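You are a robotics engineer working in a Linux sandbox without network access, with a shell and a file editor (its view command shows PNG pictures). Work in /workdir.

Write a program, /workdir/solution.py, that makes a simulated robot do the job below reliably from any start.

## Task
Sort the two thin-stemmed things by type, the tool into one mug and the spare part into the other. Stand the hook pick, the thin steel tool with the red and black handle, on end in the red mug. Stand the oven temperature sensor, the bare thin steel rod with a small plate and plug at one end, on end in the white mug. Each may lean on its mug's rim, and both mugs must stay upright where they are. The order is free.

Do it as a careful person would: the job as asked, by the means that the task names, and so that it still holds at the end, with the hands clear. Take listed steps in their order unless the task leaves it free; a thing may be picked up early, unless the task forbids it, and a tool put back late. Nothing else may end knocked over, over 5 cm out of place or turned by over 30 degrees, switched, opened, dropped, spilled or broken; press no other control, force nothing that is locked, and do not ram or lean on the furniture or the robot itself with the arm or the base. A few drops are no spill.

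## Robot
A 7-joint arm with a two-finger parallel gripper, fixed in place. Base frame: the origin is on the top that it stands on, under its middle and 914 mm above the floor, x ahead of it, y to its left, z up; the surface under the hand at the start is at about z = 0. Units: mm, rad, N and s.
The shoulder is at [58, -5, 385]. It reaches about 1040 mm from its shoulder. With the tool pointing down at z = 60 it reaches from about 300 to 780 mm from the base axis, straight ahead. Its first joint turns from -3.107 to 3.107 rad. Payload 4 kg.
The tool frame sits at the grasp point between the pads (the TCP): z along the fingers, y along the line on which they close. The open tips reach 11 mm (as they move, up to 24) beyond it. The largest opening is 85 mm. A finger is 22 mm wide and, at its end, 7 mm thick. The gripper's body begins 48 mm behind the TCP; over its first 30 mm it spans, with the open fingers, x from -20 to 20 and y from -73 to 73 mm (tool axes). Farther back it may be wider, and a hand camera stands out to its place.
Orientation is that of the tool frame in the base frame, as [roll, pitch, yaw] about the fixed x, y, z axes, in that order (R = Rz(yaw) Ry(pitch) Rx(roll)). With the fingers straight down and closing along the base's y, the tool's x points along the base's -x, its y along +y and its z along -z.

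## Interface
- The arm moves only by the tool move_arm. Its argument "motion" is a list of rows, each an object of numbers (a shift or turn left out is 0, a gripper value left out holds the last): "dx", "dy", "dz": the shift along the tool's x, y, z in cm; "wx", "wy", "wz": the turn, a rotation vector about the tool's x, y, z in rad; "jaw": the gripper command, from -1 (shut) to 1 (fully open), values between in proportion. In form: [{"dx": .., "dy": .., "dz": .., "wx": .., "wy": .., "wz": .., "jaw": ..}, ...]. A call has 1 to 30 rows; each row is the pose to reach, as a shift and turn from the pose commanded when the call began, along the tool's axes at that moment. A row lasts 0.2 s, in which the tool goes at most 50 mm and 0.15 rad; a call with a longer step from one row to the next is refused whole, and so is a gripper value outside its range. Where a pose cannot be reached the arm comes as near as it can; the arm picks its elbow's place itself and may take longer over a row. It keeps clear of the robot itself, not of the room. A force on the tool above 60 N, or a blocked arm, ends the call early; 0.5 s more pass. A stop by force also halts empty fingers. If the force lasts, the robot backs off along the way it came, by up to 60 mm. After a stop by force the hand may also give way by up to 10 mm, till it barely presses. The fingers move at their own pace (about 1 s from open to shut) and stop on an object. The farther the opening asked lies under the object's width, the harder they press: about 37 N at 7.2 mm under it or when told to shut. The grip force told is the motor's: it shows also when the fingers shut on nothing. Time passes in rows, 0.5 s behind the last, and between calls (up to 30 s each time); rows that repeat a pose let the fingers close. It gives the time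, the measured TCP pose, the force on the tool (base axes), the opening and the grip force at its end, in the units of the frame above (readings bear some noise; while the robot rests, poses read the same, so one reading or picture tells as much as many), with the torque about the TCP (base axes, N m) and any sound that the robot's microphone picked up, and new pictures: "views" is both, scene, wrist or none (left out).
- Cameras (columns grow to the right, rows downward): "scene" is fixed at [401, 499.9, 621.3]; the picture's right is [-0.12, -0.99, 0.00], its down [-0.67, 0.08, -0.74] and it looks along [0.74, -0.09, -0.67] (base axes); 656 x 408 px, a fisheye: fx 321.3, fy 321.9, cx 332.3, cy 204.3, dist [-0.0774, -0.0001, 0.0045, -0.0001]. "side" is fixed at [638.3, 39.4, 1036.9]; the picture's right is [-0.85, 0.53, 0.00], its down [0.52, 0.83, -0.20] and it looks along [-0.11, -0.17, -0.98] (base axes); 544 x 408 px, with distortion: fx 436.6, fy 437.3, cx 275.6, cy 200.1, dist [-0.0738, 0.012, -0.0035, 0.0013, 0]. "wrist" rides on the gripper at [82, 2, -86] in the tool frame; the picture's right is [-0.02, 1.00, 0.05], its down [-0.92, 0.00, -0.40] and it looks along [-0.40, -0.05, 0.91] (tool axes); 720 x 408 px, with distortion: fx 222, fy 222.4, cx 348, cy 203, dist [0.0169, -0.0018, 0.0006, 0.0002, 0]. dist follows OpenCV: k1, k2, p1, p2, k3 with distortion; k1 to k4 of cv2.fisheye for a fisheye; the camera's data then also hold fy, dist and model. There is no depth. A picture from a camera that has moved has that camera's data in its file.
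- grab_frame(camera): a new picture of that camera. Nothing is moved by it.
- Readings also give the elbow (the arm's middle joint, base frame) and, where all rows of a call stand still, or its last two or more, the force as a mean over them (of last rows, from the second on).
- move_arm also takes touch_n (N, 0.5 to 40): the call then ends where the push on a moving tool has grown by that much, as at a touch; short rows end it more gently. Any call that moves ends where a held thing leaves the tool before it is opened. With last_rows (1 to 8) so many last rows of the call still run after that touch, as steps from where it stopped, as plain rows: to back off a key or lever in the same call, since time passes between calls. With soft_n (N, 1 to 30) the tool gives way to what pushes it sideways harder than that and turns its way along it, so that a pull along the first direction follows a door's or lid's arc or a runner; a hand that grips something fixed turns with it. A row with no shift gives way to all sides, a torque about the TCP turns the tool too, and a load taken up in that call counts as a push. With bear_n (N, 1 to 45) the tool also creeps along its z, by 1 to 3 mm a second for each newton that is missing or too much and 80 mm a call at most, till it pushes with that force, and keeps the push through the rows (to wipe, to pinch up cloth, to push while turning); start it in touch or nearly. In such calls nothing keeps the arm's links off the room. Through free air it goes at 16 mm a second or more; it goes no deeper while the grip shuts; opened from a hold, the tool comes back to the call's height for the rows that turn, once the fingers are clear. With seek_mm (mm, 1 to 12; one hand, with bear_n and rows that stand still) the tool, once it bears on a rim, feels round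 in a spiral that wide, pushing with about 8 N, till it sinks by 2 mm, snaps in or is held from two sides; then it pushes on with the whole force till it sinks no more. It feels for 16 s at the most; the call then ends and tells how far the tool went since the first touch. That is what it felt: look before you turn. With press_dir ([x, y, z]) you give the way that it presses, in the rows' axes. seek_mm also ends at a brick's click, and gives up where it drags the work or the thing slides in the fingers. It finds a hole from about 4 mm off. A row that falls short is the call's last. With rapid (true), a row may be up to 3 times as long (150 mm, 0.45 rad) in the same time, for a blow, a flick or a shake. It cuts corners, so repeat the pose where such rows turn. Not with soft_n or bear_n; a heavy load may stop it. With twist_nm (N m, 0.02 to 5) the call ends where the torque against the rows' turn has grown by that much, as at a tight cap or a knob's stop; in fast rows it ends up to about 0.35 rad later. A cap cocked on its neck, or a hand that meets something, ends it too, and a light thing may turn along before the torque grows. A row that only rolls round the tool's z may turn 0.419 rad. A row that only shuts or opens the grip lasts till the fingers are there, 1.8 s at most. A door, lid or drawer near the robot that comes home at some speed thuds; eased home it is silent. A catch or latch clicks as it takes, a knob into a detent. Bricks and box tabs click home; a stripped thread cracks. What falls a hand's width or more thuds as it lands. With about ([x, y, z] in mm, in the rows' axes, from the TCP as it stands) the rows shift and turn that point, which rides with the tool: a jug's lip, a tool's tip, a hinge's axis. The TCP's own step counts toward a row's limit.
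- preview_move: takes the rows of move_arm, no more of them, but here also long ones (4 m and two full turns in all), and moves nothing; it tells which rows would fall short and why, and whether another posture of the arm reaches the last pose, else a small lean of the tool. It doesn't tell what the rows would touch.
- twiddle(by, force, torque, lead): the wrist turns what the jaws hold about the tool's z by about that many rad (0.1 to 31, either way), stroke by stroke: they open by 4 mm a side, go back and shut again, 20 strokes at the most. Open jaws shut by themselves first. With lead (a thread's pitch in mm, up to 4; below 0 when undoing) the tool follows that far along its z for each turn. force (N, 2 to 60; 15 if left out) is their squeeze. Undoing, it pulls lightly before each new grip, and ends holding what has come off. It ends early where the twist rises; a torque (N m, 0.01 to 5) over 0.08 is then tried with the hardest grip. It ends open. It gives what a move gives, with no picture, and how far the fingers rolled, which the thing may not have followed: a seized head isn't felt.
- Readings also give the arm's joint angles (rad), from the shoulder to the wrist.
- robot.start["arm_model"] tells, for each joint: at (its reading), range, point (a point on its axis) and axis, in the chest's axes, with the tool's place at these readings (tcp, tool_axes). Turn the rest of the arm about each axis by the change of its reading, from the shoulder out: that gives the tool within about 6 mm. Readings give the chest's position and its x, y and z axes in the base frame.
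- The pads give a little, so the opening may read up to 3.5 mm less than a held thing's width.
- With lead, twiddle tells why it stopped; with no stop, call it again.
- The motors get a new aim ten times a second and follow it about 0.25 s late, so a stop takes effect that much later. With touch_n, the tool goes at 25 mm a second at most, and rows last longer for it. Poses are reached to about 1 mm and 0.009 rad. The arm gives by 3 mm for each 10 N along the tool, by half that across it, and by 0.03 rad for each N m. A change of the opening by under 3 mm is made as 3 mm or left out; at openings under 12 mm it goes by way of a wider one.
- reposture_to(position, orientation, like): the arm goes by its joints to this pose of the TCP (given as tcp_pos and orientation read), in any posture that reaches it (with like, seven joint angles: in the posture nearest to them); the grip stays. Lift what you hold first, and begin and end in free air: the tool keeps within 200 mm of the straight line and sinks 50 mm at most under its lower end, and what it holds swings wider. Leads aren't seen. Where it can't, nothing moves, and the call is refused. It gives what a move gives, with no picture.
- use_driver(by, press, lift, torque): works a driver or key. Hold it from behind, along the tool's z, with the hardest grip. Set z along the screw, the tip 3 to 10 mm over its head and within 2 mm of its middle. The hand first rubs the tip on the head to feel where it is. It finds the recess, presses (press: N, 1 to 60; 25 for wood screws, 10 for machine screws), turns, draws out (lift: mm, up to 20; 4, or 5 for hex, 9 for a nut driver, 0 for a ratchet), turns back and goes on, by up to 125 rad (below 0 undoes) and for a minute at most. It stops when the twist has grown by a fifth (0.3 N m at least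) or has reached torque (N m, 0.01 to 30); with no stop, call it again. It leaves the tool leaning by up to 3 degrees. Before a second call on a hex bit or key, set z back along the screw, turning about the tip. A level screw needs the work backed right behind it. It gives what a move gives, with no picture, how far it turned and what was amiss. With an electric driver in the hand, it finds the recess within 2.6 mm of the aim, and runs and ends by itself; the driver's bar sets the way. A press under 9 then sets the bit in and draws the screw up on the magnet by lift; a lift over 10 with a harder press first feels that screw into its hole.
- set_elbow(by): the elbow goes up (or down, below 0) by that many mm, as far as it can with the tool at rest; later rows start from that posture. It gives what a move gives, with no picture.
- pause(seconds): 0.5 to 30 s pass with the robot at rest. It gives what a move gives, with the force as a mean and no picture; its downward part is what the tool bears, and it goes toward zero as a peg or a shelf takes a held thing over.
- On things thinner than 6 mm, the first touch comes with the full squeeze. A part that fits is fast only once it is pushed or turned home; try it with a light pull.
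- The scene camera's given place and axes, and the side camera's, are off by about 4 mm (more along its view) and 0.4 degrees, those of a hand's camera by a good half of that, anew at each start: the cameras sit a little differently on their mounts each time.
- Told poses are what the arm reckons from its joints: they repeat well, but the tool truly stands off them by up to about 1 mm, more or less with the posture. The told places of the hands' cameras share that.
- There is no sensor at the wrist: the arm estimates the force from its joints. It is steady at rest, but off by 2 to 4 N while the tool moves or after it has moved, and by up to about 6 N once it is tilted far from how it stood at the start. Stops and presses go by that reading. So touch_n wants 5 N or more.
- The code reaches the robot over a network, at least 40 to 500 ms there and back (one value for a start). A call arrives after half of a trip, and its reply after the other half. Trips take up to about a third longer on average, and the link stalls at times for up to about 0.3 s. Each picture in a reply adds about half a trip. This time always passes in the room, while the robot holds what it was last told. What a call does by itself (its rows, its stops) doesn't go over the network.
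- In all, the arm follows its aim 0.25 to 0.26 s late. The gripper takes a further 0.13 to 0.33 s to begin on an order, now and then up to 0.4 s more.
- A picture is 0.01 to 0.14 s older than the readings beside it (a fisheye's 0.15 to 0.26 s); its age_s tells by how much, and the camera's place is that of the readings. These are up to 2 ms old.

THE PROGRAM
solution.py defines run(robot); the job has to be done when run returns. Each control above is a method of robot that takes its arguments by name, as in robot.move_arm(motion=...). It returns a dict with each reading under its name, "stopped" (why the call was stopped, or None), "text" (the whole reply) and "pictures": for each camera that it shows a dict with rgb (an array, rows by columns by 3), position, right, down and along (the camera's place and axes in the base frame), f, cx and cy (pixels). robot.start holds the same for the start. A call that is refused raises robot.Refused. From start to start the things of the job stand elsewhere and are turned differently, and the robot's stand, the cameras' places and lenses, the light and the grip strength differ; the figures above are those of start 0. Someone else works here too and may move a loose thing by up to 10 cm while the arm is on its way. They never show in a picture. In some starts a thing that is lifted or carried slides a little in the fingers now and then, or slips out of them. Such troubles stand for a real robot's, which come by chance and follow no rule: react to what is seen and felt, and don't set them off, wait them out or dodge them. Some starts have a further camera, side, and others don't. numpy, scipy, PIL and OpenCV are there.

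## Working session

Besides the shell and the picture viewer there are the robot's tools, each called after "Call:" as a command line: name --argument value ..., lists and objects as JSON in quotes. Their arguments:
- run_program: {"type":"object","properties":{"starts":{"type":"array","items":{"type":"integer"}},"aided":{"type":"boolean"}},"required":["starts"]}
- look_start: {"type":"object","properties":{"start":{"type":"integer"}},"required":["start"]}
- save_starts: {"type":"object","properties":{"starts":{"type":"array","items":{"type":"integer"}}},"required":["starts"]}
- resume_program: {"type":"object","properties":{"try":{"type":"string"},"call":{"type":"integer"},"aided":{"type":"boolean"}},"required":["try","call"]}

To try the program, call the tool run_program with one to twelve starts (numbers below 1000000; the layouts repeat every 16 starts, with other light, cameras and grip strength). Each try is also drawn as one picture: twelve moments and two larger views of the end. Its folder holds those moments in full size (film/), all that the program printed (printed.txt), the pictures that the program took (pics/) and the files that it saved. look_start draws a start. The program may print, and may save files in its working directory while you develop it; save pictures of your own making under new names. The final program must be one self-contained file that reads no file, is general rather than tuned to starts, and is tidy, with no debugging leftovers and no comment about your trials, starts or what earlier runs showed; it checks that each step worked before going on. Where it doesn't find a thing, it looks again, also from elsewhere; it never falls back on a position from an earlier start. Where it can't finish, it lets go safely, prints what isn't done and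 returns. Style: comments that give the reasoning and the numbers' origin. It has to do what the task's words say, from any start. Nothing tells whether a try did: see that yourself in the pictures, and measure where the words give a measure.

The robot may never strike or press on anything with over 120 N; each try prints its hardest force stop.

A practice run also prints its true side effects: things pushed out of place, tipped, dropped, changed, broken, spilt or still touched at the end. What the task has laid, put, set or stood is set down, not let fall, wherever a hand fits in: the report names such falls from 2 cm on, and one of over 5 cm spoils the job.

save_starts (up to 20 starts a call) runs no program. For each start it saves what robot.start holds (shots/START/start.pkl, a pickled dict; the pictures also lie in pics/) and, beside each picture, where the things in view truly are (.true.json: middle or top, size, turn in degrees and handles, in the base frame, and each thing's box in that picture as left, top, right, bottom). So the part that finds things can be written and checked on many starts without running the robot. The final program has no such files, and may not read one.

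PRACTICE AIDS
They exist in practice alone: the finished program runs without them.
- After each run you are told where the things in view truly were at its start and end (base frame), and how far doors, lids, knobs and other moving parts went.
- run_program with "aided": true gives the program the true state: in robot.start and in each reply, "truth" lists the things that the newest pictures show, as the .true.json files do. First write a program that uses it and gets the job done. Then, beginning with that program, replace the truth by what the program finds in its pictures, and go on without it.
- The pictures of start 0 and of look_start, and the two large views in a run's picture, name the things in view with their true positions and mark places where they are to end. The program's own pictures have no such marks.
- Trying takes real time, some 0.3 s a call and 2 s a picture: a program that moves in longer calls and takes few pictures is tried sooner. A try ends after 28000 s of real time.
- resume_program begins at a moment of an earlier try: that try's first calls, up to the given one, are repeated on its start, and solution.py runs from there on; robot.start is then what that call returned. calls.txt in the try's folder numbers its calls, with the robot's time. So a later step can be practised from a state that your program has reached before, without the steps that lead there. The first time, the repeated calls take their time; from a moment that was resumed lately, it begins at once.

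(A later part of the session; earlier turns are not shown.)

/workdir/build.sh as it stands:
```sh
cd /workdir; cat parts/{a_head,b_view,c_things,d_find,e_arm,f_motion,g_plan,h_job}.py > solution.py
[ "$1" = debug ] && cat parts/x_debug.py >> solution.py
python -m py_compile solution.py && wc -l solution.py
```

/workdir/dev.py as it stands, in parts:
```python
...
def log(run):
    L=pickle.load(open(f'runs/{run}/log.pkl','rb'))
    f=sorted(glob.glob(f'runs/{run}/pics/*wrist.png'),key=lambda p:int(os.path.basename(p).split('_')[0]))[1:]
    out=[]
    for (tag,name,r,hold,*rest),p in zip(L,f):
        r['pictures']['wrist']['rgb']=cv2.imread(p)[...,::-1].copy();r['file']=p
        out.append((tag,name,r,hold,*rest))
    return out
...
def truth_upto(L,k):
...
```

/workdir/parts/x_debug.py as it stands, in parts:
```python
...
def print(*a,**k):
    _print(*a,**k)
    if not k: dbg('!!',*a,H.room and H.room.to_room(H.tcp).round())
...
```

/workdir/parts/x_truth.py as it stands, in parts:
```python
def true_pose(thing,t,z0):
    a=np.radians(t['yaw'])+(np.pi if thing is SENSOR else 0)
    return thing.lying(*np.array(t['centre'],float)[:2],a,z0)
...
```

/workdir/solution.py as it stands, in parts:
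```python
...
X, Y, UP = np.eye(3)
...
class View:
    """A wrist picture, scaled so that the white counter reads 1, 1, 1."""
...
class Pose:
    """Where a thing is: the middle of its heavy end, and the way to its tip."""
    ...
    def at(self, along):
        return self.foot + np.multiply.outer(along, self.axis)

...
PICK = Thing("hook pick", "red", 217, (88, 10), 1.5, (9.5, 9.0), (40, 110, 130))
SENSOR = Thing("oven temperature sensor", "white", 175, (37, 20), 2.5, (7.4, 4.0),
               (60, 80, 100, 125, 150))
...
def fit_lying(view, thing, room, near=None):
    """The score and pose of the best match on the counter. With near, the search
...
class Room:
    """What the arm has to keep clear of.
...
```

```bash
cd /workdir && export OMP_NUM_THREADS=1 OPENBLAS_NUM_THREADS=1 && bash build.sh && awk 'length>100' solution.py; cat > t_f7.py <<'E'
from dev import *
import functools
exec(open(sys.argv[1]).read());exec(open('parts/x_truth.py').read());cv2.setNumThreads(1)
np.set_printoptions(suppress=True,precision=1);log=functools.lru_cache(2)(log)
E={}
for run,k,tag,name,true,_,(yaw,origin,end) in pickle.load(open('f3.pkl','rb')):
    if tag=='survey' or not true: continue
    L=log(run);th=PICK if name==PICK.name else SENSOR;room=Room(yaw,0);room.origin=origin;room.end=end
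    p=true_pose(th,truth_upto(L,k)[name],origin[2]);s,f=fit_lying(View(L[k][2]),th,room,Pose(p.foot+(2,-3,0),p.axis));c=np.cross(UP,p.axis)
    E.setdefault((name[:4],tag),[]).append(((f.at(125)-p.at(125))@p.axis,(f.at(125)-p.at(125))@c,(f.at(20)-p.at(20))@c))
for key,A in sorted(E.items()):
    A=np.array(A);ok=np.abs(A).max(1)<15;print(sys.argv[1],key,len(A),'bad',(~ok).sum(),'mean',A[ok].mean(0),'sd',A[ok].std(0),'max',np.abs(A[ok]).max(0))
E
python t_f7.py good_v5.py > /tmp/a & python t_f7.py solution.py; wait; cat /tmp/a; cp solution.py good_v6.py; rm -rf parts_bak8; cp -r parts parts_bak8
```

```text
1609 solution.py
solution.py ('hook', 'locate') 69 bad 0 mean [-0.7  0.1 -0.2] sd [2.3 1.9 1.9] max [5.9 4.5 4.9]
solution.py ('hook', 'take') 55 bad 0 mean [-1.5 -0.5 -0.5] sd [1.9 1.7 1.8] max [5.1 3.8 4.8]
solution.py ('oven', 'locate') 126 bad 0 mean [-0.3  0.1  0.1] sd [2.4 2.5 2.3] max [6.2 7.5 5.6]
solution.py ('oven', 'take') 107 bad 3 mean [ 0.5 -1.  -0.4] sd [2.8 2.2 1.7] max [9.9 7.5 4.2]
good_v5.py ('hook', 'locate') 69 bad 0 mean [-0.7  0.1 -0.2] sd [2.3 1.9 1.9] max [5.9 4.5 4.9]
good_v5.py ('hook', 'take') 55 bad 0 mean [-1.5 -0.5 -0.6] sd [2.  1.7 1.8] max [5.1 3.8 4.8]
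good_v5.py ('oven', 'locate') 126 bad 0 mean [-0.3  0.1  0.1] sd [2.4 2.5 2.3] max [6.2 7.5 5.6]
good_v5.py ('oven', 'take') 107 bad 3 mean [ 0.5 -1.  -0.4] sd [2.7 2.2 1.7] max [9.9 7.5 4.2]
```

Call:
run_program --starts '[160000,160001,160002,160003,160004,160005,160006,160007]'

```text
start 160000: the program ran to its end; ended at 369 s after 151 calls; force stops 0; side effects: none; picture: runs/052_start160000/film.png
truly, at the start (base frame, mm): hook pick middle [660.0, -227.0, 10.0], turned -84.0 degrees; mug middle [489.0, 14.0, 47.0], turned -177.0 degrees; oven temperature sensor middle [861.0, -187.0, 6.0], turned -93.0 degrees; mug middle [466.0, -107.0, 47.0], turned -72.0 degrees; driver chuck middle [573.0, 32.0, 198.0], turned to -0.0 degrees (shut 0.0, open 360.0); driver trigger middle [635.0, 48.0, 155.0], slid to -0.0 (shut 0.0, open 7.0); impact driver middle [654.0, 52.0, 140.0], turned -166.0 degrees
truly, at the end (base frame, mm): hook pick middle [475.0, 37.0, 106.0], turned 147.0 degrees; mug middle [489.0, 14.0, 47.0], turned -177.0 degrees; oven temperature sensor middle [431.0, -87.0, 91.0], turned 0.0 degrees; mug middle [466.0, -107.0, 47.0], turned -72.0 degrees; driver chuck middle [573.0, 32.0, 198.0], turned to -0.0 degrees (shut 0.0, open 360.0); direction switch middle [654.0, 56.0, 174.0], slid to -4.0 (shut -4.0, open 4.0); driver trigger middle [635.0, 48.0, 155.0], slid to -0.0 (shut 0.0, open 7.0); impact driver middle [654.0, 52.0, 140.0], turned -166.0 degrees
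truly, parts that move: driver chuck turns from 0 (shut) to 360 (open) degrees: -0 at the start, -0 to -0 on the way, -0 at the end; driver trigger slides from 0 (shut) to 7 (open) mm: -0 at the start, -0 to -0 on the way, -0 at the end; direction switch slides from -4 (shut) to 4 (open) mm: -4 at the start, -4 to -4 on the way, -4 at the end; microwave start key slides from 0 (shut) to 2 (open) mm: -0 at the start, -0 to -0 on the way, -0 at the end; microwave nine key slides from 0 (shut) to 2 (open) mm: -0 at the start, -0 to -0 on the way, -0 at the end; microwave six key slides from 0 (shut) to 2 (open) mm: -0 at the start, -0 to -0 on the way, -0 at the end; microwave zero key slides from 0 (shut) to 2 (open) mm: -0 at the start, -0 to -0 on the way, -0 at the end; microwave eight key slides from 0 (shut) to 2 (open) mm: -0 at the start, -0 to -0 on the way, -0 at the end
Looking again: the oven temperature sensor is not where it was.
Looking again: the oven temperature sensor slipped out of the fingers.

start 160001: the program ran to its end; ended at 299 s after 129 calls; force stops 0; side effects: none; picture: runs/052_start160001/film.png
truly, at the start (base frame, mm): hook pick middle [591.0, -236.0, 7.0], turned -75.0 degrees; mug middle [470.0, 68.0, 44.0], turned -167.0 degrees; oven temperature sensor middle [769.0, -225.0, 3.0], turned 68.0 degrees; mug middle [458.0, -78.0, 44.0], turned 59.0 degrees; driver chuck middle [554.0, -16.0, 195.0], turned to -0.0 degrees (shut 0.0, open 360.0); direction switch middle [622.0, 35.0, 171.0], slid to -4.0 (shut -4.0, open 4.0); impact driver middle [624.0, 31.0, 137.0], turned -146.0 degrees; battery pack middle [628.0, 34.0, 17.0], turned -146.0 degrees; range knob middle [661.0, -73.0, 11.0], turned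 -142.0 degrees; knob bezel middle [695.0, 1.0, 1.0], turned -132.0 degrees; range knob middle [738.0, -53.0, 11.0], turned 136.0 degrees; pliers middle [797.0, -30.0, 3.0], turned 142.0 degrees; knob bezel middle [811.0, 31.0, 1.0], turned -147.0 degrees; pliers handle middle [820.0, -21.0, 3.0], turned to 0.0 degrees (shut 0.0, open 32.0)
truly, at the end (base frame, mm): hook pick middle [474.0, 38.0, 107.0], turned -112.0 degrees; mug middle [470.0, 68.0, 44.0], turned -167.0 degrees; oven temperature sensor middle [470.0, -114.0, 88.0], turned 134.0 degrees; mug middle [458.0, -78.0, 44.0], turned 59.0 degrees; driver chuck middle [554.0, -16.0, 195.0], turned to -0.0 degrees (shut 0.0, open 360.0); direction switch middle [622.0, 35.0, 171.0], slid to -4.0 (shut -4.0, open 4.0); driver trigger middle [608.0, 20.0, 152.0], slid to -0.0 (shut 0.0, open 7.0); impact driver middle [624.0, 31.0, 137.0], turned -146.0 degrees
truly, parts that move: driver chuck turns from 0 (shut) to 360 (open) degrees: -0 at the start, -0 to -0 on the way, -0 at the end; direction switch slides from -4 (shut) to 4 (open) mm: -4 at the start, -4 to -4 on the way, -4 at the end; pliers handle turns from 0 (shut) to 32 (open) degrees: 0 at the start, 0 to 0 on the way, 0 at the end; driver trigger slides from 0 (shut) to 7 (open) mm: -0 at the start, -0 to -0 on the way, -0 at the end; battery pack release button turns from 0 (shut) to 14 (open) degrees: -0 at the start, -0 to -0 on the way, -0 at the end; pan drawer slides from 0 (shut) to 400 (open) mm: 0 at the start, 0 to 0 on the way, 0 at the end; glass cooktop turns from 0 (shut) to 42 (open) degrees: 9.7 at the start, 9.7 to 9.7 on the way, 9.7 at the end; frother button slides from 0 (shut) to 2 (open) mm: -0 at the start, -0 to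 -0 on the way, -0 at the end

start 160002: the program ran to its end; ended at 352 s after 138 calls; force stops 0; side effects: none; picture: runs/052_start160002/film.png
truly, at the start (base frame, mm): hook pick middle [697.0, -147.0, 9.0], turned -58.0 degrees; mug middle [511.0, 90.0, 47.0], turned -14.0 degrees; oven temperature sensor middle [799.0, -269.0, 5.0], turned 104.0 degrees; mug middle [482.0, -141.0, 47.0], turned -51.0 degrees; driver chuck middle [619.0, 60.0, 197.0], turned to -0.0 degrees (shut 0.0, open 360.0); direction switch middle [681.0, 119.0, 173.0], slid to -4.0 (shut -4.0, open 4.0); driver trigger middle [669.0, 103.0, 154.0], slid to -0.0 (shut 0.0, open 7.0); impact driver middle [683.0, 115.0, 140.0], turned -139.0 degrees; battery pack middle [687.0, 118.0, 19.0], turned -139.0 degrees; range knob middle [744.0, -22.0, 14.0], turned -138.0 degrees; knob bezel middle [757.0, 93.0, 3.0], turned -125.0 degrees; range knob middle [811.0, 33.0, 14.0], turned 137.0 degrees
truly, at the end (base frame, mm): hook pick middle [496.0, 57.0, 107.0], turned -85.0 degrees; mug middle [511.0, 90.0, 47.0], turned -14.0 degrees; oven temperature sensor middle [461.0, -155.0, 90.0], turned 63.0 degrees; mug middle [482.0, -141.0, 47.0], turned -51.0 degrees; driver chuck middle [619.0, 60.0, 197.0], turned to -0.0 degrees (shut 0.0, open 360.0); direction switch middle [681.0, 119.0, 173.0], slid to -4.0 (shut -4.0, open 4.0); driver trigger middle [669.0, 103.0, 154.0], slid to -0.0 (shut 0.0, open 7.0); impact driver middle [683.0, 115.0, 140.0], turned -139.0 degrees; battery pack middle [687.0, 118.0, 19.0], turned -139.0 degrees; battery pack release button middle [729.0, 155.0, 26.0], turned to -0.0 degrees (shut 0.0, open 14.0)
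truly, parts that move: driver chuck turns from 0 (shut) to 360 (open) degrees: -0 at the start, -0 to -0 on the way, -0 at the end; direction switch slides from -4 (shut) to 4 (open) mm: -4 at the start, -4 to -4 on the way, -4 at the end; driver trigger slides from 0 (shut) to 7 (open) mm: -0 at the start, -0 to -0 on the way, -0 at the end; battery pack release button turns from 0 (shut) to 14 (open) degrees: -0 at the start, -0 to -0 on the way, -0 at the end; microwave start key slides from 0 (shut) to 2 (open) mm: -0 at the start, -0 to -0 on the way, -0 at the end; microwave nine key slides from 0 (shut) to 2 (open) mm: -0 at the start, -0 to -0 on the way, -0 at the end; microwave six key slides from 0 (shut) to 2 (open) mm: -0 at the start, -0 to -0 on the way, -0 at the end; microwave zero key slides from 0 (shut) to 2 (open) mm: -0 at the start, -0 to -0 on the way, -0 at the end
Looking again: the fingers missed the oven temperature sensor.

start 160003: the program ran to its end; ended at 275 s after 118 calls; force stops 0; side effects: none; picture: runs/052_start160003/film.png
truly, at the start (base frame, mm): hook pick middle [679.0, -197.0, 8.0], turned -88.0 degrees; mug middle [520.0, 67.0, 45.0], turned -120.0 degrees; oven temperature sensor middle [826.0, -271.0, 4.0], turned 94.0 degrees; mug middle [472.0, -145.0, 45.0], turned -143.0 degrees; driver chuck middle [599.0, 91.0, 196.0], turned to -0.0 degrees (shut 0.0, open 360.0); electric corkscrew middle [245.0, -425.0, 162.0], turned -149.0 degrees; milk frother middle [321.0, -458.0, 167.0], turned -171.0 degrees; mixer head middle [57.0, -346.0, 237.0], turned to -0.0 degrees (shut 0.0, open 45.0); mixer dust cover middle [56.0, -317.0, 150.0], turned -179.0 degrees; mixer whisk middle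 [56.0, -299.0, 116.0], turned to -0.0 degrees (shut 0.0, open 360.0); driver trigger middle [664.0, 84.0, 153.0], slid to -0.0 (shut 0.0, open 7.0); direction switch middle [684.0, 86.0, 172.0], slid to -4.0 (shut -4.0, open 4.0); steel mixing bowl middle [56.0, -299.0, 99.0], turned -179.0 degrees; frother stand middle [321.0, -458.0, 76.0], turned -171.0 degrees; impact driver middle [683.0, 82.0, 139.0], turned 174.0 degrees; corkscrew cradle middle [236.0, -410.0, 68.0], turned -149.0 degrees
truly, at the end (base frame, mm): hook pick middle [500.0, 59.0, 106.0], turned -134.0 degrees; mug middle [520.0, 67.0, 45.0], turned -120.0 degrees; oven temperature sensor middle [473.0, -159.0, 87.0], turned 60.0 degrees; mug middle [472.0, -145.0, 45.0], turned -143.0 degrees; driver chuck middle [599.0, 91.0, 196.0], turned to -0.0 degrees (shut 0.0, open 360.0); direction switch middle [684.0, 86.0, 172.0], slid to -4.0 (shut -4.0, open 4.0); impact driver middle [683.0, 82.0, 139.0], turned 174.0 degrees; battery pack middle [687.0, 82.0, 18.0], turned 174.0 degrees
truly, parts that move: driver chuck turns from 0 (shut) to 360 (open) degrees: -0 at the start, -0 to -0 on the way, -0 at the end; mixer head turns from 0 (shut) to 45 (open) degrees: -0 at the start, -0 to -0 on the way, -0 at the end; mixer whisk turns from 0 (shut) to 360 (open) degrees: -0 at the start, -0 to -0 on the way, -0 at the end; driver trigger slides from 0 (shut) to 7 (open) mm: -0 at the start, -0 to -0 on the way, -0 at the end; direction switch slides from -4 (shut) to 4 (open) mm: -4 at the start, -4 to -4 on the way, -4 at the end; battery pack release button turns from 0 (shut) to 14 (open) degrees: -0 at the start, -0 to -0 on the way, -0 at the end; microwave start key slides from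 0 (shut) to 2 (open) mm: -0 at the start, -0 to -0 on the way, -0 at the end; microwave nine key slides from 0 (shut) to 2 (open) mm: -0 at the start, -0 to -0 on the way, -0 at the end

start 160004: the program ran to its end; ended at 218 s after 97 calls; force stops 0; side effects: none; picture: runs/052_start160004/film.png
truly, at the start (base frame, mm): hook pick middle [296.0, -499.0, 9.0], turned -130.0 degrees; mug middle [291.0, -214.0, 47.0], turned 150.0 degrees; oven temperature sensor middle [343.0, -635.0, 5.0], turned -140.0 degrees; mug middle [151.0, -344.0, 47.0], turned 146.0 degrees; driver chuck middle [400.0, -191.0, 197.0], turned to 0.0 degrees (shut 0.0, open 360.0); driver trigger middle [435.0, -246.0, 154.0], slid to -0.0 (shut 0.0, open 7.0); impact driver middle [445.0, -262.0, 140.0], turned 123.0 degrees; battery pack middle [448.0, -266.0, 19.0], turned 123.0 degrees; range knob middle [442.0, -397.0, 13.0], turned -164.0 degrees; range knob middle [479.0, -472.0, 13.0], turned 109.0 degrees; knob bezel middle [510.0, -379.0, 3.0], turned -172.0 degrees; microwave start key middle [597.0, -653.0, 501.0], slid to -0.0 (shut 0.0, open 2.0)
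truly, at the end (base frame, mm): hook pick middle [298.0, -190.0, 111.0], turned 110.0 degrees; mug middle [291.0, -214.0, 47.0], turned 150.0 degrees; oven temperature sensor middle [137.0, -357.0, 90.0], turned 0.0 degrees; mug middle [151.0, -344.0, 47.0], turned 146.0 degrees; driver chuck middle [400.0, -191.0, 197.0], turned to 0.0 degrees (shut 0.0, open 360.0); direction switch middle [449.0, -260.0, 173.0], slid to -4.0 (shut -4.0, open 4.0); driver trigger middle [435.0, -246.0, 154.0], slid to -0.0 (shut 0.0, open 7.0); impact driver middle [445.0, -262.0, 140.0], turned 123.0 degrees; battery pack middle [448.0, -266.0, 19.0], turned 123.0 degrees
truly, parts that move: driver chuck turns from 0 (shut) to 360 (open) degrees: 0 at the start, 0 to 0 on the way, 0 at the end; driver trigger slides from 0 (shut) to 7 (open) mm: -0 at the start, -0 to -0 on the way, -0 at the end; microwave start key slides from 0 (shut) to 2 (open) mm: -0 at the start, -0 to -0 on the way, -0 at the end; microwave nine key slides from 0 (shut) to 2 (open) mm: -0 at the start, -0 to -0 on the way, -0 at the end; microwave six key slides from 0 (shut) to 2 (open) mm: -0 at the start, -0 to -0 on the way, -0 at the end; direction switch slides from -4 (shut) to 4 (open) mm: -4 at the start, -4 to -4 on the way, -4 at the end; microwave zero key slides from 0 (shut) to 2 (open) mm: -0 at the start, -0 to -0 on the way, -0 at the end; microwave eight key slides from 0 (shut) to 2 (open) mm: -0 at the start, -0 to -0 on the way, -0 at the end
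Looking again: the oven temperature sensor is not where it was.

start 160005: the program ran to its end; ended at 296 s after 115 calls; force stops 0; side effects: none; picture: runs/052_start160005/film.png
truly, at the start (base frame, mm): hook pick middle [679.0, -111.0, 6.0], turned -73.0 degrees; mug middle [507.0, 116.0, 44.0], turned -39.0 degrees; oven temperature sensor middle [834.0, -134.0, 2.0], turned -104.0 degrees; mug middle [496.0, -100.0, 44.0], turned 121.0 degrees; driver chuck middle [554.0, 147.0, 194.0], turned to -0.0 degrees (shut 0.0, open 360.0); direction switch middle [638.0, 161.0, 170.0], slid to -4.0 (shut -4.0, open 4.0); driver trigger middle [618.0, 155.0, 151.0], slid to -0.0 (shut 0.0, open 7.0); impact driver middle [638.0, 157.0, 137.0], turned -173.0 degrees; battery pack middle [642.0, 158.0, 16.0], turned -173.0 degrees; range knob middle [753.0, 21.0, 11.0], turned -113.0 degrees; battery pack release button middle [698.0, 164.0, 23.0], turned to -0.0 degrees (shut 0.0, open 14.0); knob bezel middle [747.0, 133.0, 0.0], turned -124.0 degrees; milk frother middle [361.0, -384.0, 165.0], turned 173.0 degrees
truly, at the end (base frame, mm): hook pick middle [463.0, 104.0, 103.0], turned -137.0 degrees; mug middle [507.0, 116.0, 44.0], turned -39.0 degrees; oven temperature sensor middle [491.0, -139.0, 85.0], turned 60.0 degrees; mug middle [496.0, -100.0, 44.0], turned 121.0 degrees; driver chuck middle [554.0, 147.0, 194.0], turned to -0.0 degrees (shut 0.0, open 360.0); direction switch middle [638.0, 161.0, 170.0], slid to -4.0 (shut -4.0, open 4.0); driver trigger middle [618.0, 155.0, 151.0], slid to -0.0 (shut 0.0, open 7.0); impact driver middle [638.0, 157.0, 137.0], turned -173.0 degrees
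truly, parts that move: driver chuck turns from 0 (shut) to 360 (open) degrees: -0 at the start, -0 to -0 on the way, -0 at the end; direction switch slides from -4 (shut) to 4 (open) mm: -4 at the start, -4 to -4 on the way, -4 at the end; driver trigger slides from 0 (shut) to 7 (open) mm: -0 at the start, -0 to -0 on the way, -0 at the end; battery pack release button turns from 0 (shut) to 14 (open) degrees: -0 at the start, -0 to -0 on the way, -0 at the end; microwave start key slides from 0 (shut) to 2 (open) mm: -0 at the start, -0 to -0 on the way, -0 at the end; microwave nine key slides from 0 (shut) to 2 (open) mm: -0 at the start, -0 to -0 on the way, -0 at the end; microwave six key slides from 0 (shut) to 2 (open) mm: -0 at the start, -0 to -0 on the way, -0 at the end; microwave zero key slides from 0 (shut) to 2 (open) mm: -0 at the start, -0 to -0 on the way, -0 at the end

start 160006: the program ran to its end; ended at 299 s after 127 calls; force stops 0; side effects: none; picture: runs/052_start160006/film.png
truly, at the start (base frame, mm): hook pick middle [607.0, -252.0, 9.0], turned -93.0 degrees; mug middle [449.0, 52.0, 46.0], turned 118.0 degrees; oven temperature sensor middle [699.0, -297.0, 4.0], turned 67.0 degrees; mug middle [390.0, -101.0, 46.0], turned 159.0 degrees; driver chuck middle [542.0, -40.0, 197.0], turned to -0.0 degrees (shut 0.0, open 360.0); driver trigger middle [593.0, -1.0, 154.0], slid to -0.0 (shut 0.0, open 7.0); milk frother middle [223.0, -467.0, 167.0], turned 179.0 degrees; impact driver middle [609.0, 11.0, 139.0], turned -143.0 degrees; electric corkscrew middle [133.0, -433.0, 163.0], turned -154.0 degrees
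truly, at the end (base frame, mm): hook pick middle [440.0, 2.0, 107.0], turned -118.0 degrees; mug middle [450.0, 51.0, 46.0], turned 117.0 degrees; oven temperature sensor middle [397.0, -133.0, 87.0], turned 75.0 degrees; mug middle [390.0, -101.0, 46.0], turned 159.0 degrees; driver chuck middle [542.0, -40.0, 197.0], turned to -0.0 degrees (shut 0.0, open 360.0); direction switch middle [607.0, 14.0, 173.0], slid to -4.0 (shut -4.0, open 4.0); driver trigger middle [593.0, -1.0, 154.0], slid to -0.0 (shut 0.0, open 7.0); impact driver middle [609.0, 11.0, 139.0], turned -143.0 degrees
truly, parts that move: driver chuck turns from 0 (shut) to 360 (open) degrees: -0 at the start, -0 to -0 on the way, -0 at the end; driver trigger slides from 0 (shut) to 7 (open) mm: -0 at the start, -0 to -0 on the way, -0 at the end; plate wall cupboard door turns from 0 (shut) to 105 (open) degrees: 0 at the start, 0 to 0 on the way, 0 at the end; direction switch slides from -4 (shut) to 4 (open) mm: -4 at the start, -4 to -4 on the way, -4 at the end; battery pack release button turns from 0 (shut) to 14 (open) degrees: -0 at the start, -0 to -0 on the way, -0 at the end; microwave start key slides from 0 (shut) to 2 (open) mm: -0 at the start, -0 to -0 on the way, -0 at the end; pliers handle turns from 0 (shut) to 32 (open) degrees: -0 at the start, -0 to -0 on the way, -0 at the end; pan drawer slides from 0 (shut) to 400 (open) mm: 0 at the start, 0 to 0 on the way, 0 at the end

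start 160007: the program ran to its end; ended at 356 s after 118 calls; force stops 0; side effects: none; picture: runs/052_start160007/film.png
truly, at the start (base frame, mm): hook pick middle [215.0, -540.0, 3.0], turned -134.0 degrees; mug middle [271.0, -251.0, 40.0], turned 127.0 degrees; oven temperature sensor middle [358.0, -678.0, -1.0], turned 112.0 degrees; mug middle [117.0, -366.0, 40.0], turned 108.0 degrees; direction switch middle [407.0, -330.0, 167.0], slid to -4.0 (shut -4.0, open 4.0); driver chuck middle [325.0, -309.0, 191.0], turned to -0.0 degrees (shut 0.0, open 360.0); driver trigger middle [387.0, -328.0, 148.0], slid to -0.0 (shut 0.0, open 7.0); impact driver middle [405.0, -334.0, 133.0], turned 163.0 degrees
truly, at the end (base frame, mm): hook pick middle [262.0, -233.0, 100.0], turned 126.0 degrees; mug middle [271.0, -251.0, 40.0], turned 127.0 degrees; oven temperature sensor middle [100.0, -381.0, 76.0], turned 0.0 degrees; mug middle [117.0, -366.0, 40.0], turned 108.0 degrees; driver chuck middle [325.0, -309.0, 191.0], turned to -0.0 degrees (shut 0.0, open 360.0); direction switch middle [407.0, -330.0, 167.0], slid to -4.0 (shut -4.0, open 4.0); impact driver middle [405.0, -334.0, 133.0], turned 163.0 degrees; battery pack release button middle [463.0, -352.0, 20.0], turned to -0.0 degrees (shut 0.0, open 14.0); battery pack middle [410.0, -335.0, 13.0], turned 163.0 degrees
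truly, parts that move: direction switch slides from -4 (shut) to 4 (open) mm: -4 at the start, -4 to -4 on the way, -4 at the end; driver chuck turns from 0 (shut) to 360 (open) degrees: -0 at the start, -0 to -0 on the way, -0 at the end; driver trigger slides from 0 (shut) to 7 (open) mm: -0 at the start, -0 to -0 on the way, -0 at the end; plate wall cupboard door turns from 0 (shut) to 105 (open) degrees: 0 at the start, 0 to 0 on the way, 0 at the end; battery pack release button turns from 0 (shut) to 14 (open) degrees: -0 at the start, -0 to -0 on the way, -0 at the end; microwave start key slides from 0 (shut) to 2 (open) mm: -0 at the start, -0 to -0 on the way, -0 at the end; microwave nine key slides from 0 (shut) to 2 (open) mm: -0 at the start, -0 to -0 on the way, -0 at the end; microwave zero key slides from 0 (shut) to 2 (open) mm: -0 at the start, -0 to -0 on the way, -0 at the end
```

Call:
run_program --starts '[160008,160009,160010,160011,160012,160013,160014,160015]'

```text
start 160008: the program ran to its end; ended at 393 s after 142 calls; force stops 0; side effects: none; picture: runs/053_start160008/film.png
truly, at the start (base frame, mm): hook pick middle [311.0, -602.0, 5.0], turned -130.0 degrees; mug middle [357.0, -297.0, 42.0], turned 123.0 degrees; oven temperature sensor middle [295.0, -735.0, 1.0], turned 60.0 degrees; mug middle [155.0, -470.0, 42.0], turned 45.0 degrees; direction switch middle [487.0, -406.0, 169.0], slid to -4.0 (shut -4.0, open 4.0); driver chuck middle [403.0, -415.0, 193.0], turned to -0.0 degrees (shut 0.0, open 360.0); driver trigger middle [468.0, -412.0, 150.0], slid to -0.0 (shut 0.0, open 7.0); impact driver middle [487.0, -410.0, 136.0], turned -177.0 degrees
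truly, at the end (base frame, mm): hook pick middle [338.0, -334.0, 103.0], turned -150.0 degrees; mug middle [357.0, -297.0, 42.0], turned 123.0 degrees; oven temperature sensor middle [114.0, -485.0, 86.0], turned 4.0 degrees; mug middle [155.0, -470.0, 42.0], turned 45.0 degrees; direction switch middle [487.0, -406.0, 169.0], slid to -4.0 (shut -4.0, open 4.0); driver chuck middle [403.0, -415.0, 193.0], turned to -0.0 degrees (shut 0.0, open 360.0); driver trigger middle [468.0, -412.0, 150.0], slid to -0.0 (shut 0.0, open 7.0); impact driver middle [487.0, -410.0, 136.0], turned -177.0 degrees; battery pack release button middle [547.0, -407.0, 22.0], turned to -0.0 degrees (shut 0.0, open 14.0); battery pack middle [492.0, -410.0, 15.0], turned -177.0 degrees
truly, parts that move: direction switch slides from -4 (shut) to 4 (open) mm: -4 at the start, -4 to -4 on the way, -4 at the end; driver chuck turns from 0 (shut) to 360 (open) degrees: -0 at the start, -0 to -0 on the way, -0 at the end; driver trigger slides from 0 (shut) to 7 (open) mm: -0 at the start, -0 to -0 on the way, -0 at the end; battery pack release button turns from 0 (shut) to 14 (open) degrees: -0 at the start, -0 to -0 on the way, -0 at the end; pliers handle turns from 0 (shut) to 32 (open) degrees: -0 at the start, -0 to -0 on the way, -0 at the end; microwave start key slides from 0 (shut) to 2 (open) mm: -0 at the start, -0 to -0 on the way, -0 at the end; pan drawer slides from 0 (shut) to 400 (open) mm: 0 at the start, 0 to 0 on the way, 0 at the end; frother whisk turns from 0 (shut) to 360 (open) degrees: 0 at the start, 0 to 0 on the way, 0 at the end
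Looking again: the oven temperature sensor is not where it was.
Looking again: the oven temperature sensor slipped out of the fingers.
Looking again: a move ended early: the held thing left the tool; the commanded pose is now the measured one.

start 160009: the program ran to its end; ended at 283 s after 114 calls; force stops 0; side effects: none; picture: runs/053_start160009/film.png
truly, at the start (base frame, mm): hook pick middle [648.0, -253.0, 6.0], turned -79.0 degrees; mug middle [507.0, -25.0, 43.0], turned -64.0 degrees; oven temperature sensor middle [745.0, -285.0, 2.0], turned 101.0 degrees; mug middle [443.0, -254.0, 43.0], turned -166.0 degrees; driver chuck middle [543.0, 33.0, 194.0], turned to -0.0 degrees (shut 0.0, open 360.0); impact driver middle [624.0, 11.0, 136.0], turned 165.0 degrees; battery pack middle [629.0, 10.0, 16.0], turned 165.0 degrees; battery pack release button middle [683.0, -4.0, 23.0], turned to -0.0 degrees (shut 0.0, open 14.0); knob bezel middle [739.0, 27.0, 0.0], turned -168.0 degrees; range knob middle [735.0, -60.0, 11.0], turned -150.0 degrees
truly, at the end (base frame, mm): hook pick middle [488.0, -44.0, 103.0], turned -106.0 degrees; mug middle [507.0, -25.0, 43.0], turned -64.0 degrees; oven temperature sensor middle [467.0, -276.0, 84.0], turned 105.0 degrees; mug middle [443.0, -254.0, 43.0], turned -166.0 degrees; driver chuck middle [543.0, 33.0, 194.0], turned to -0.0 degrees (shut 0.0, open 360.0); direction switch middle [626.0, 15.0, 170.0], slid to -4.0 (shut -4.0, open 4.0); driver trigger middle [605.0, 16.0, 151.0], slid to -0.0 (shut 0.0, open 7.0); impact driver middle [624.0, 11.0, 136.0], turned 165.0 degrees
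truly, parts that move: driver chuck turns from 0 (shut) to 360 (open) degrees: -0 at the start, -0 to -0 on the way, -0 at the end; battery pack release button turns from 0 (shut) to 14 (open) degrees: -0 at the start, -0 to -0 on the way, -0 at the end; direction switch slides from -4 (shut) to 4 (open) mm: -4 at the start, -4 to -4 on the way, -4 at the end; driver trigger slides from 0 (shut) to 7 (open) mm: -0 at the start, -0 to -0 on the way, -0 at the end; microwave start key slides from 0 (shut) to 2 (open) mm: -0 at the start, -0 to -0 on the way, -0 at the end; microwave nine key slides from 0 (shut) to 2 (open) mm: -0 at the start, -0 to -0 on the way, -0 at the end; microwave zero key slides from 0 (shut) to 2 (open) mm: -0 at the start, -0 to -0 on the way, -0 at the end; microwave clear key slides from 0 (shut) to 2 (open) mm: -0 at the start, -0 to -0 on the way, -0 at the end

start 160010: the program ran to its end; ended at 353 s after 133 calls; force stops 0; side effects: none; picture: runs/053_start160010/film.png
truly, at the start (base frame, mm): hook pick middle [675.0, -128.0, 9.0], turned -66.0 degrees; mug middle [474.0, 96.0, 46.0], turned -177.0 degrees; oven temperature sensor middle [834.0, -194.0, 5.0], turned 101.0 degrees; mug middle [453.0, -46.0, 46.0], turned 55.0 degrees; driver chuck middle [588.0, 92.0, 197.0], turned to -0.0 degrees (shut 0.0, open 360.0); corkscrew button middle [239.0, -364.0, 220.0], slid to -0.0 (shut 0.0, open 2.0); frother button middle [364.0, -404.0, 208.0], slid to -0.0 (shut 0.0, open 2.0); milk frother middle [344.0, -398.0, 168.0], turned -155.0 degrees; electric corkscrew middle [249.0, -378.0, 163.0], turned -144.0 degrees; driver trigger middle [636.0, 136.0, 154.0], slid to -0.0 (shut 0.0, open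 7.0); mixer head middle [54.0, -316.0, 238.0], turned to -0.0 degrees (shut 0.0, open 45.0); impact driver middle [650.0, 149.0, 140.0], turned -138.0 degrees; mixer dust cover middle [51.0, -288.0, 151.0], turned -174.0 degrees; frother stand middle [344.0, -398.0, 77.0], turned -155.0 degrees
truly, at the end (base frame, mm): hook pick middle [487.0, 59.0, 105.0], turned -97.0 degrees; mug middle [474.0, 97.0, 46.0], turned -177.0 degrees; oven temperature sensor middle [459.0, -85.0, 89.0], turned 120.0 degrees; mug middle [453.0, -46.0, 46.0], turned 55.0 degrees; driver chuck middle [588.0, 92.0, 197.0], turned to -0.0 degrees (shut 0.0, open 360.0); direction switch middle [648.0, 152.0, 173.0], slid to -4.0 (shut -4.0, open 4.0); driver trigger middle [636.0, 136.0, 154.0], slid to -0.0 (shut 0.0, open 7.0); impact driver middle [650.0, 149.0, 140.0], turned -138.0 degrees
truly, parts that move: driver chuck turns from 0 (shut) to 360 (open) degrees: -0 at the start, -0 to -0 on the way, -0 at the end; corkscrew button slides from 0 (shut) to 2 (open) mm: -0 at the start, -0 to -0 on the way, -0 at the end; frother button slides from 0 (shut) to 2 (open) mm: -0 at the start, -0 to -0 on the way, -0 at the end; driver trigger slides from 0 (shut) to 7 (open) mm: -0 at the start, -0 to -0 on the way, -0 at the end; mixer head turns from 0 (shut) to 45 (open) degrees: -0 at the start, -0 to -0 on the way, -0 at the end; grocery wall cupboard door turns from 0 (shut) to 105 (open) degrees: 0 at the start, 0 to 0 on the way, 0 at the end; plate wall cupboard door turns from 0 (shut) to 105 (open) degrees: 0 at the start, 0 to 0 on the way, 0 at the end; direction switch slides from -4 (shut) to 4 (open) mm: -4 at the start, -4 to -4 on the way, -4 at the end

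start 160011: the program ran to its end; ended at 306 s after 121 calls; force stops 0; side effects: none; picture: runs/053_start160011/film.png
truly, at the start (base frame, mm): hook pick middle [656.0, -128.0, 4.0], turned -57.0 degrees; mug middle [475.0, 64.0, 41.0], turned -70.0 degrees; oven temperature sensor middle [807.0, -199.0, 0.0], turned 79.0 degrees; mug middle [448.0, -105.0, 41.0], turned -174.0 degrees; driver chuck middle [589.0, 80.0, 192.0], turned to -0.0 degrees (shut 0.0, open 360.0); impact driver middle [652.0, 136.0, 134.0], turned -138.0 degrees; range knob middle [684.0, 43.0, 9.0], turned -131.0 degrees; battery pack middle [655.0, 139.0, 14.0], turned -138.0 degrees; knob bezel middle [722.0, 105.0, -2.0], turned -137.0 degrees; range knob middle [771.0, 35.0, 9.0], turned -167.0 degrees
truly, at the end (base frame, mm): hook pick middle [449.0, 48.0, 101.0], turned -123.0 degrees; mug middle [475.0, 64.0, 41.0], turned -70.0 degrees; oven temperature sensor middle [481.0, -126.0, 83.0], turned 119.0 degrees; mug middle [448.0, -105.0, 41.0], turned -174.0 degrees; driver chuck middle [589.0, 80.0, 192.0], turned to -0.0 degrees (shut 0.0, open 360.0); direction switch middle [650.0, 139.0, 168.0], slid to -4.0 (shut -4.0, open 4.0); driver trigger middle [637.0, 123.0, 149.0], slid to -0.0 (shut 0.0, open 7.0); impact driver middle [652.0, 136.0, 134.0], turned -138.0 degrees
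truly, parts that move: driver chuck turns from 0 (shut) to 360 (open) degrees: -0 at the start, -0 to -0 on the way, -0 at the end; direction switch slides from -4 (shut) to 4 (open) mm: -4 at the start, -4 to -4 on the way, -4 at the end; driver trigger slides from 0 (shut) to 7 (open) mm: -0 at the start, -0 to -0 on the way, -0 at the end; battery pack release button turns from 0 (shut) to 14 (open) degrees: -0 at the start, -0 to -0 on the way, -0 at the end; microwave start key slides from 0 (shut) to 2 (open) mm: -0 at the start, -0 to -0 on the way, -0 at the end; microwave nine key slides from 0 (shut) to 2 (open) mm: -0 at the start, -0 to -0 on the way, -0 at the end; microwave six key slides from 0 (shut) to 2 (open) mm: -0 at the start, -0 to -0 on the way, -0 at the end; microwave eight key slides from 0 (shut) to 2 (open) mm: -0 at the start, -0 to -0 on the way, -0 at the end

start 160012: the program ran to its end; ended at 455 s after 171 calls; force stops 0; side effects: none; picture: runs/053_start160012/film.png
truly, at the start (base frame, mm): hook pick middle [701.0, -162.0, 9.0], turned -51.0 degrees; mug middle [494.0, 21.0, 47.0], turned 49.0 degrees; oven temperature sensor middle [863.0, -238.0, 5.0], turned 106.0 degrees; mug middle [472.0, -128.0, 47.0], turned -177.0 degrees; driver chuck middle [602.0, 29.0, 197.0], turned to -0.0 degrees (shut 0.0, open 360.0); direction switch middle [656.0, 94.0, 173.0], slid to -4.0 (shut -4.0, open 4.0); driver trigger middle [646.0, 76.0, 154.0], slid to -0.0 (shut 0.0, open 7.0); impact driver middle [659.0, 91.0, 140.0], turned -133.0 degrees; battery pack middle [662.0, 94.0, 19.0], turned -133.0 degrees; battery pack release button middle [700.0, 135.0, 26.0], turned to -0.0 degrees (shut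 0.0, open 14.0); range knob middle [749.0, 33.0, 14.0], turned -142.0 degrees; knob bezel middle [758.0, 81.0, 3.0], turned -127.0 degrees
truly, at the end (base frame, mm): hook pick middle [475.0, -28.0, 109.0], turned -103.0 degrees; mug middle [494.0, 21.0, 47.0], turned 49.0 degrees; oven temperature sensor middle [509.0, -150.0, 90.0], turned 120.0 degrees; mug middle [472.0, -128.0, 47.0], turned -177.0 degrees; driver chuck middle [602.0, 29.0, 197.0], turned to -0.0 degrees (shut 0.0, open 360.0); direction switch middle [656.0, 94.0, 173.0], slid to -4.0 (shut -4.0, open 4.0); driver trigger middle [646.0, 76.0, 154.0], slid to -0.0 (shut 0.0, open 7.0); impact driver middle [659.0, 91.0, 140.0], turned -133.0 degrees
truly, parts that move: driver chuck turns from 0 (shut) to 360 (open) degrees: -0 at the start, -0 to -0 on the way, -0 at the end; direction switch slides from -4 (shut) to 4 (open) mm: -4 at the start, -4 to -4 on the way, -4 at the end; driver trigger slides from 0 (shut) to 7 (open) mm: -0 at the start, -0 to -0 on the way, -0 at the end; battery pack release button turns from 0 (shut) to 14 (open) degrees: -0 at the start, -0 to -0 on the way, -0 at the end; microwave start key slides from 0 (shut) to 2 (open) mm: -0 at the start, -0 to -0 on the way, -0 at the end; microwave nine key slides from 0 (shut) to 2 (open) mm: -0 at the start, -0 to -0 on the way, -0 at the end; microwave six key slides from 0 (shut) to 2 (open) mm: -0 at the start, -0 to -0 on the way, -0 at the end; microwave eight key slides from 0 (shut) to 2 (open) mm: -0 at the start, -0 to -0 on the way, -0 at the end
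Looking again: the oven temperature sensor slipped out of the fingers.
Looking again: the oven temperature sensor slipped out of the fingers.
Looking again: the oven temperature sensor is not where it was.

start 160013: the program ran to its end; ended at 273 s after 110 calls; force stops 0; side effects: none; picture: runs/053_start160013/film.png
truly, at the start (base frame, mm): hook pick middle [642.0, -176.0, 0.0], turned -63.0 degrees; mug middle [446.0, -11.0, 38.0], turned -122.0 degrees; oven temperature sensor middle [846.0, -213.0, -4.0], turned 83.0 degrees; mug middle [432.0, -143.0, 38.0], turned -177.0 degrees; driver chuck middle [580.0, 36.0, 188.0], turned to -0.0 degrees (shut 0.0, open 360.0); impact driver middle [645.0, 90.0, 131.0], turned -141.0 degrees; range knob middle [676.0, -11.0, 4.0], turned -118.0 degrees; battery pack middle [648.0, 93.0, 10.0], turned -141.0 degrees; milk frother middle [309.0, -445.0, 159.0], turned 159.0 degrees; knob bezel middle [735.0, 43.0, -6.0], turned -157.0 degrees
truly, at the end (base frame, mm): hook pick middle [456.0, -32.0, 98.0], turned -89.0 degrees; mug middle [446.0, -10.0, 38.0], turned -122.0 degrees; oven temperature sensor middle [425.0, -157.0, 79.0], turned 30.0 degrees; mug middle [432.0, -143.0, 38.0], turned -177.0 degrees; direction switch middle [643.0, 93.0, 164.0], slid to -4.0 (shut -4.0, open 4.0); driver chuck middle [580.0, 36.0, 188.0], turned to -0.0 degrees (shut 0.0, open 360.0); driver trigger middle [630.0, 77.0, 145.0], slid to -0.0 (shut 0.0, open 7.0); impact driver middle [645.0, 90.0, 131.0], turned -141.0 degrees; battery pack middle [648.0, 93.0, 10.0], turned -141.0 degrees
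truly, parts that move: driver chuck turns from 0 (shut) to 360 (open) degrees: -0 at the start, -0 to -0 on the way, -0 at the end; direction switch slides from -4 (shut) to 4 (open) mm: -4 at the start, -4 to -4 on the way, -4 at the end; driver trigger slides from 0 (shut) to 7 (open) mm: -0 at the start, -0 to -0 on the way, -0 at the end; battery pack release button turns from 0 (shut) to 14 (open) degrees: -0 at the start, -0 to -0 on the way, -0 at the end; pliers handle turns from 0 (shut) to 32 (open) degrees: -0 at the start, -0 to -0 on the way, -0 at the end; pan drawer slides from 0 (shut) to 400 (open) mm: 0 at the start, 0 to 0 on the way, 0 at the end; corkscrew button slides from 0 (shut) to 2 (open) mm: -0 at the start, -0 to -0 on the way, -0 at the end; mixer head turns from 0 (shut) to 45 (open) degrees: -0 at the start, -0 to -0 on the way, -0 at the end

start 160014: the program ran to its end; ended at 248 s after 98 calls; force stops 0; side effects: none; picture: runs/053_start160014/film.png
truly, at the start (base frame, mm): hook pick middle [319.0, -487.0, 7.0], turned -124.0 degrees; mug middle [327.0, -205.0, 44.0], turned -53.0 degrees; oven temperature sensor middle [381.0, -635.0, 3.0], turned 158.0 degrees; mug middle [146.0, -338.0, 44.0], turned 60.0 degrees; driver chuck middle [381.0, -257.0, 195.0], turned to -0.0 degrees (shut 0.0, open 360.0); direction switch middle [465.0, -271.0, 171.0], slid to -4.0 (shut -4.0, open 4.0); driver trigger middle [444.0, -271.0, 152.0], slid to -0.0 (shut 0.0, open 7.0); impact driver middle [463.0, -275.0, 138.0], turned 168.0 degrees; battery pack middle [468.0, -276.0, 17.0], turned 168.0 degrees; battery pack release button middle [523.0, -288.0, 24.0], turned to -0.0 degrees (shut 0.0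, open 14.0)
truly, at the end (base frame, mm): hook pick middle [297.0, -222.0, 105.0], turned -118.0 degrees; mug middle [327.0, -205.0, 44.0], turned -53.0 degrees; oven temperature sensor middle [113.0, -339.0, 86.0], turned -31.0 degrees; mug middle [146.0, -338.0, 44.0], turned 60.0 degrees; driver chuck middle [381.0, -257.0, 195.0], turned to -0.0 degrees (shut 0.0, open 360.0); direction switch middle [465.0, -271.0, 171.0], slid to -4.0 (shut -4.0, open 4.0); driver trigger middle [444.0, -271.0, 152.0], slid to -0.0 (shut 0.0, open 7.0); impact driver middle [463.0, -275.0, 138.0], turned 168.0 degrees; battery pack middle [468.0, -276.0, 17.0], turned 168.0 degrees; battery pack release button middle [523.0, -288.0, 24.0], turned to -0.0 degrees (shut 0.0, open 14.0)
truly, parts that move: driver chuck turns from 0 (shut) to 360 (open) degrees: -0 at the start, -0 to -0 on the way, -0 at the end; direction switch slides from -4 (shut) to 4 (open) mm: -4 at the start, -4 to -4 on the way, -4 at the end; driver trigger slides from 0 (shut) to 7 (open) mm: -0 at the start, -0 to -0 on the way, -0 at the end; battery pack release button turns from 0 (shut) to 14 (open) degrees: -0 at the start, -0 to -0 on the way, -0 at the end; microwave start key slides from 0 (shut) to 2 (open) mm: -0 at the start, -0 to -0 on the way, -0 at the end; microwave zero key slides from 0 (shut) to 2 (open) mm: -0 at the start, -0 to -0 on the way, -0 at the end; microwave clear key slides from 0 (shut) to 2 (open) mm: -0 at the start, -0 to -0 on the way, -0 at the end; pliers handle turns from 0 (shut) to 32 (open) degrees: 0 at the start, 0 to 0 on the way, 0 at the end

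start 160015: the program ran to its end; ended at 220 s after 88 calls; force stops 0; side effects: none; picture: runs/053_start160015/film.png
truly, at the start (base frame, mm): hook pick middle [559.0, -212.0, 7.0], turned -86.0 degrees; mug middle [379.0, -43.0, 45.0], turned -119.0 degrees; oven temperature sensor middle [740.0, -220.0, 3.0], turned -106.0 degrees; mug middle [354.0, -166.0, 45.0], turned 180.0 degrees; driver chuck middle [464.0, 29.0, 195.0], turned to -0.0 degrees (shut 0.0, open 360.0); direction switch middle [547.0, 45.0, 171.0], slid to -4.0 (shut -4.0, open 4.0); driver trigger middle [528.0, 39.0, 152.0], slid to -0.0 (shut 0.0, open 7.0); impact driver middle [547.0, 41.0, 138.0], turned -172.0 degrees; battery pack middle [551.0, 42.0, 17.0], turned -172.0 degrees; knob bezel middle [653.0, 25.0, 1.0], turned -130.0 degrees; range knob middle [622.0, -76.0, 12.0], turned -149.0 degrees; range knob middle [700.0, -27.0, 12.0], turned 138.0 degrees; knob bezel middle [758.0, 53.0, 1.0], turned -94.0 degrees; pliers middle [757.0, -3.0, 4.0], turned 144.0 degrees
truly, at the end (base frame, mm): hook pick middle [355.0, -42.0, 106.0], turned -163.0 degrees; mug middle [379.0, -43.0, 45.0], turned -119.0 degrees; oven temperature sensor middle [345.0, -173.0, 87.0], turned 15.0 degrees; mug middle [354.0, -166.0, 45.0], turned 180.0 degrees; driver chuck middle [464.0, 29.0, 195.0], turned to -0.0 degrees (shut 0.0, open 360.0); direction switch middle [547.0, 45.0, 171.0], slid to -4.0 (shut -4.0, open 4.0); driver trigger middle [528.0, 39.0, 152.0], slid to -0.0 (shut 0.0, open 7.0); impact driver middle [547.0, 41.0, 138.0], turned -172.0 degrees; battery pack middle [551.0, 42.0, 17.0], turned -172.0 degrees; battery pack release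 button middle [607.0, 50.0, 24.0], turned to -0.0 degrees (shut 0.0, open 14.0)
truly, parts that move: driver chuck turns from 0 (shut) to 360 (open) degrees: -0 at the start, -0 to -0 on the way, -0 at the end; direction switch slides from -4 (shut) to 4 (open) mm: -4 at the start, -4 to -4 on the way, -4 at the end; driver trigger slides from 0 (shut) to 7 (open) mm: -0 at the start, -0 to -0 on the way, -0 at the end; microwave zero key slides from 0 (shut) to 2 (open) mm: -0 at the start, -0 to -0 on the way, -0 at the end; microwave clear key slides from 0 (shut) to 2 (open) mm: -0 at the start, -0 to -0 on the way, -0 at the end; microwave seven key slides from 0 (shut) to 2 (open) mm: -0 at the start, -0 to -0 on the way, -0 at the end; pliers handle turns from 0 (shut) to 32 (open) degrees: -0 at the start, -0 to -0 on the way, -0 at the end; battery pack release button turns from 0 (shut) to 14 (open) degrees: -0 at the start, -0 to -0 on the way, -0 at the end
```

```bash
cd /workdir && cmp solution.py runs/053_start160015/solution.py && cmp solution.py good_v6.py && echo same && grep -n -i "debug\|truth\|open(\|pickle\|imwrite\|trial\|^import\|^from" solution.py; python - <<'E'
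import glob,json,os,cv2,numpy as np
M={0:((489,14),(466,-107)),1:((470,67),(458,-78)),2:((511,90),(482,-141)),3:((520,67),(472,-145)),4:((291,-214),(151,-344)),5:((506,117),(496,-100)),6:((449,52),(390,-101)),7:((271,-251),(117,-366)),8:((357,-297),(155,-470)),9:((507,-25),(443,-254)),10:((474,96),(453,-46)),11:((475,64),(448,-105)),12:((494,21),(472,-128)),13:((446,-10),(432,-143)),14:((327,-205),(146,-338)),15:((379,-43),(354,-166))}
ds=sorted(glob.glob('runs/052_start*'))+sorted(glob.glob('runs/053_start*'))
key=lambda p:int(os.path.basename(p).split('_')[0])
ims=[]
for d in ds:
    p=sorted(glob.glob(d+'/pics/*wrist.png'),key=key)[-1];j=json.load(open(p[:-3]+'json'))
    c=np.r_[np.mean(M[int(d[-2:])],0),90]-j['position'];l=np.array([j[k] for k in('right','down','along')])@c
    u,v=l[:2]/l[2]*j['f']+(j['cx'],j['cy'])
    im=cv2.resize(cv2.getRectSubPix(cv2.imread(p),(200,180),(float(u),float(v))),None,fx=1.7,fy=1.7,interpolation=cv2.INTER_CUBIC)
    cv2.putText(im,d[-6:],(5,20),0,0.6,(255,0,0),2);ims.append(im)
    t=open(d+'/printed.txt').read();print(d[-6:],t.count('slipped'),t.count('missed'),t.count('Not done'),end='; ')
cv2.imwrite('v/sheet.png',np.vstack([np.hstack(ims[i:i+4]) for i in range(0,16,4)]))
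E
```

```text
same
8:import contextlib
9:import itertools
10:from dataclasses import dataclass, replace
11:from types import SimpleNamespace
13:import cv2
14:import numpy as np
15:from scipy import ndimage
16:from scipy.spatial.distance import cdist
17:from scipy.spatial.transform import Rotation
160000 1 0 0; 160001 0 0 0; 160002 0 1 0; 160003 0 0 0; 160004 0 0 0; 160005 0 0 0; 160006 0 0 0; 160007 0 0 0; 160008 1 0 0; 160009 0 0 0; 160010 0 0 0; 160011 0 0 0; 160012 2 0 0; 160013 0 0 0; 160014 0 0 0; 160015 0 0 0; 
```

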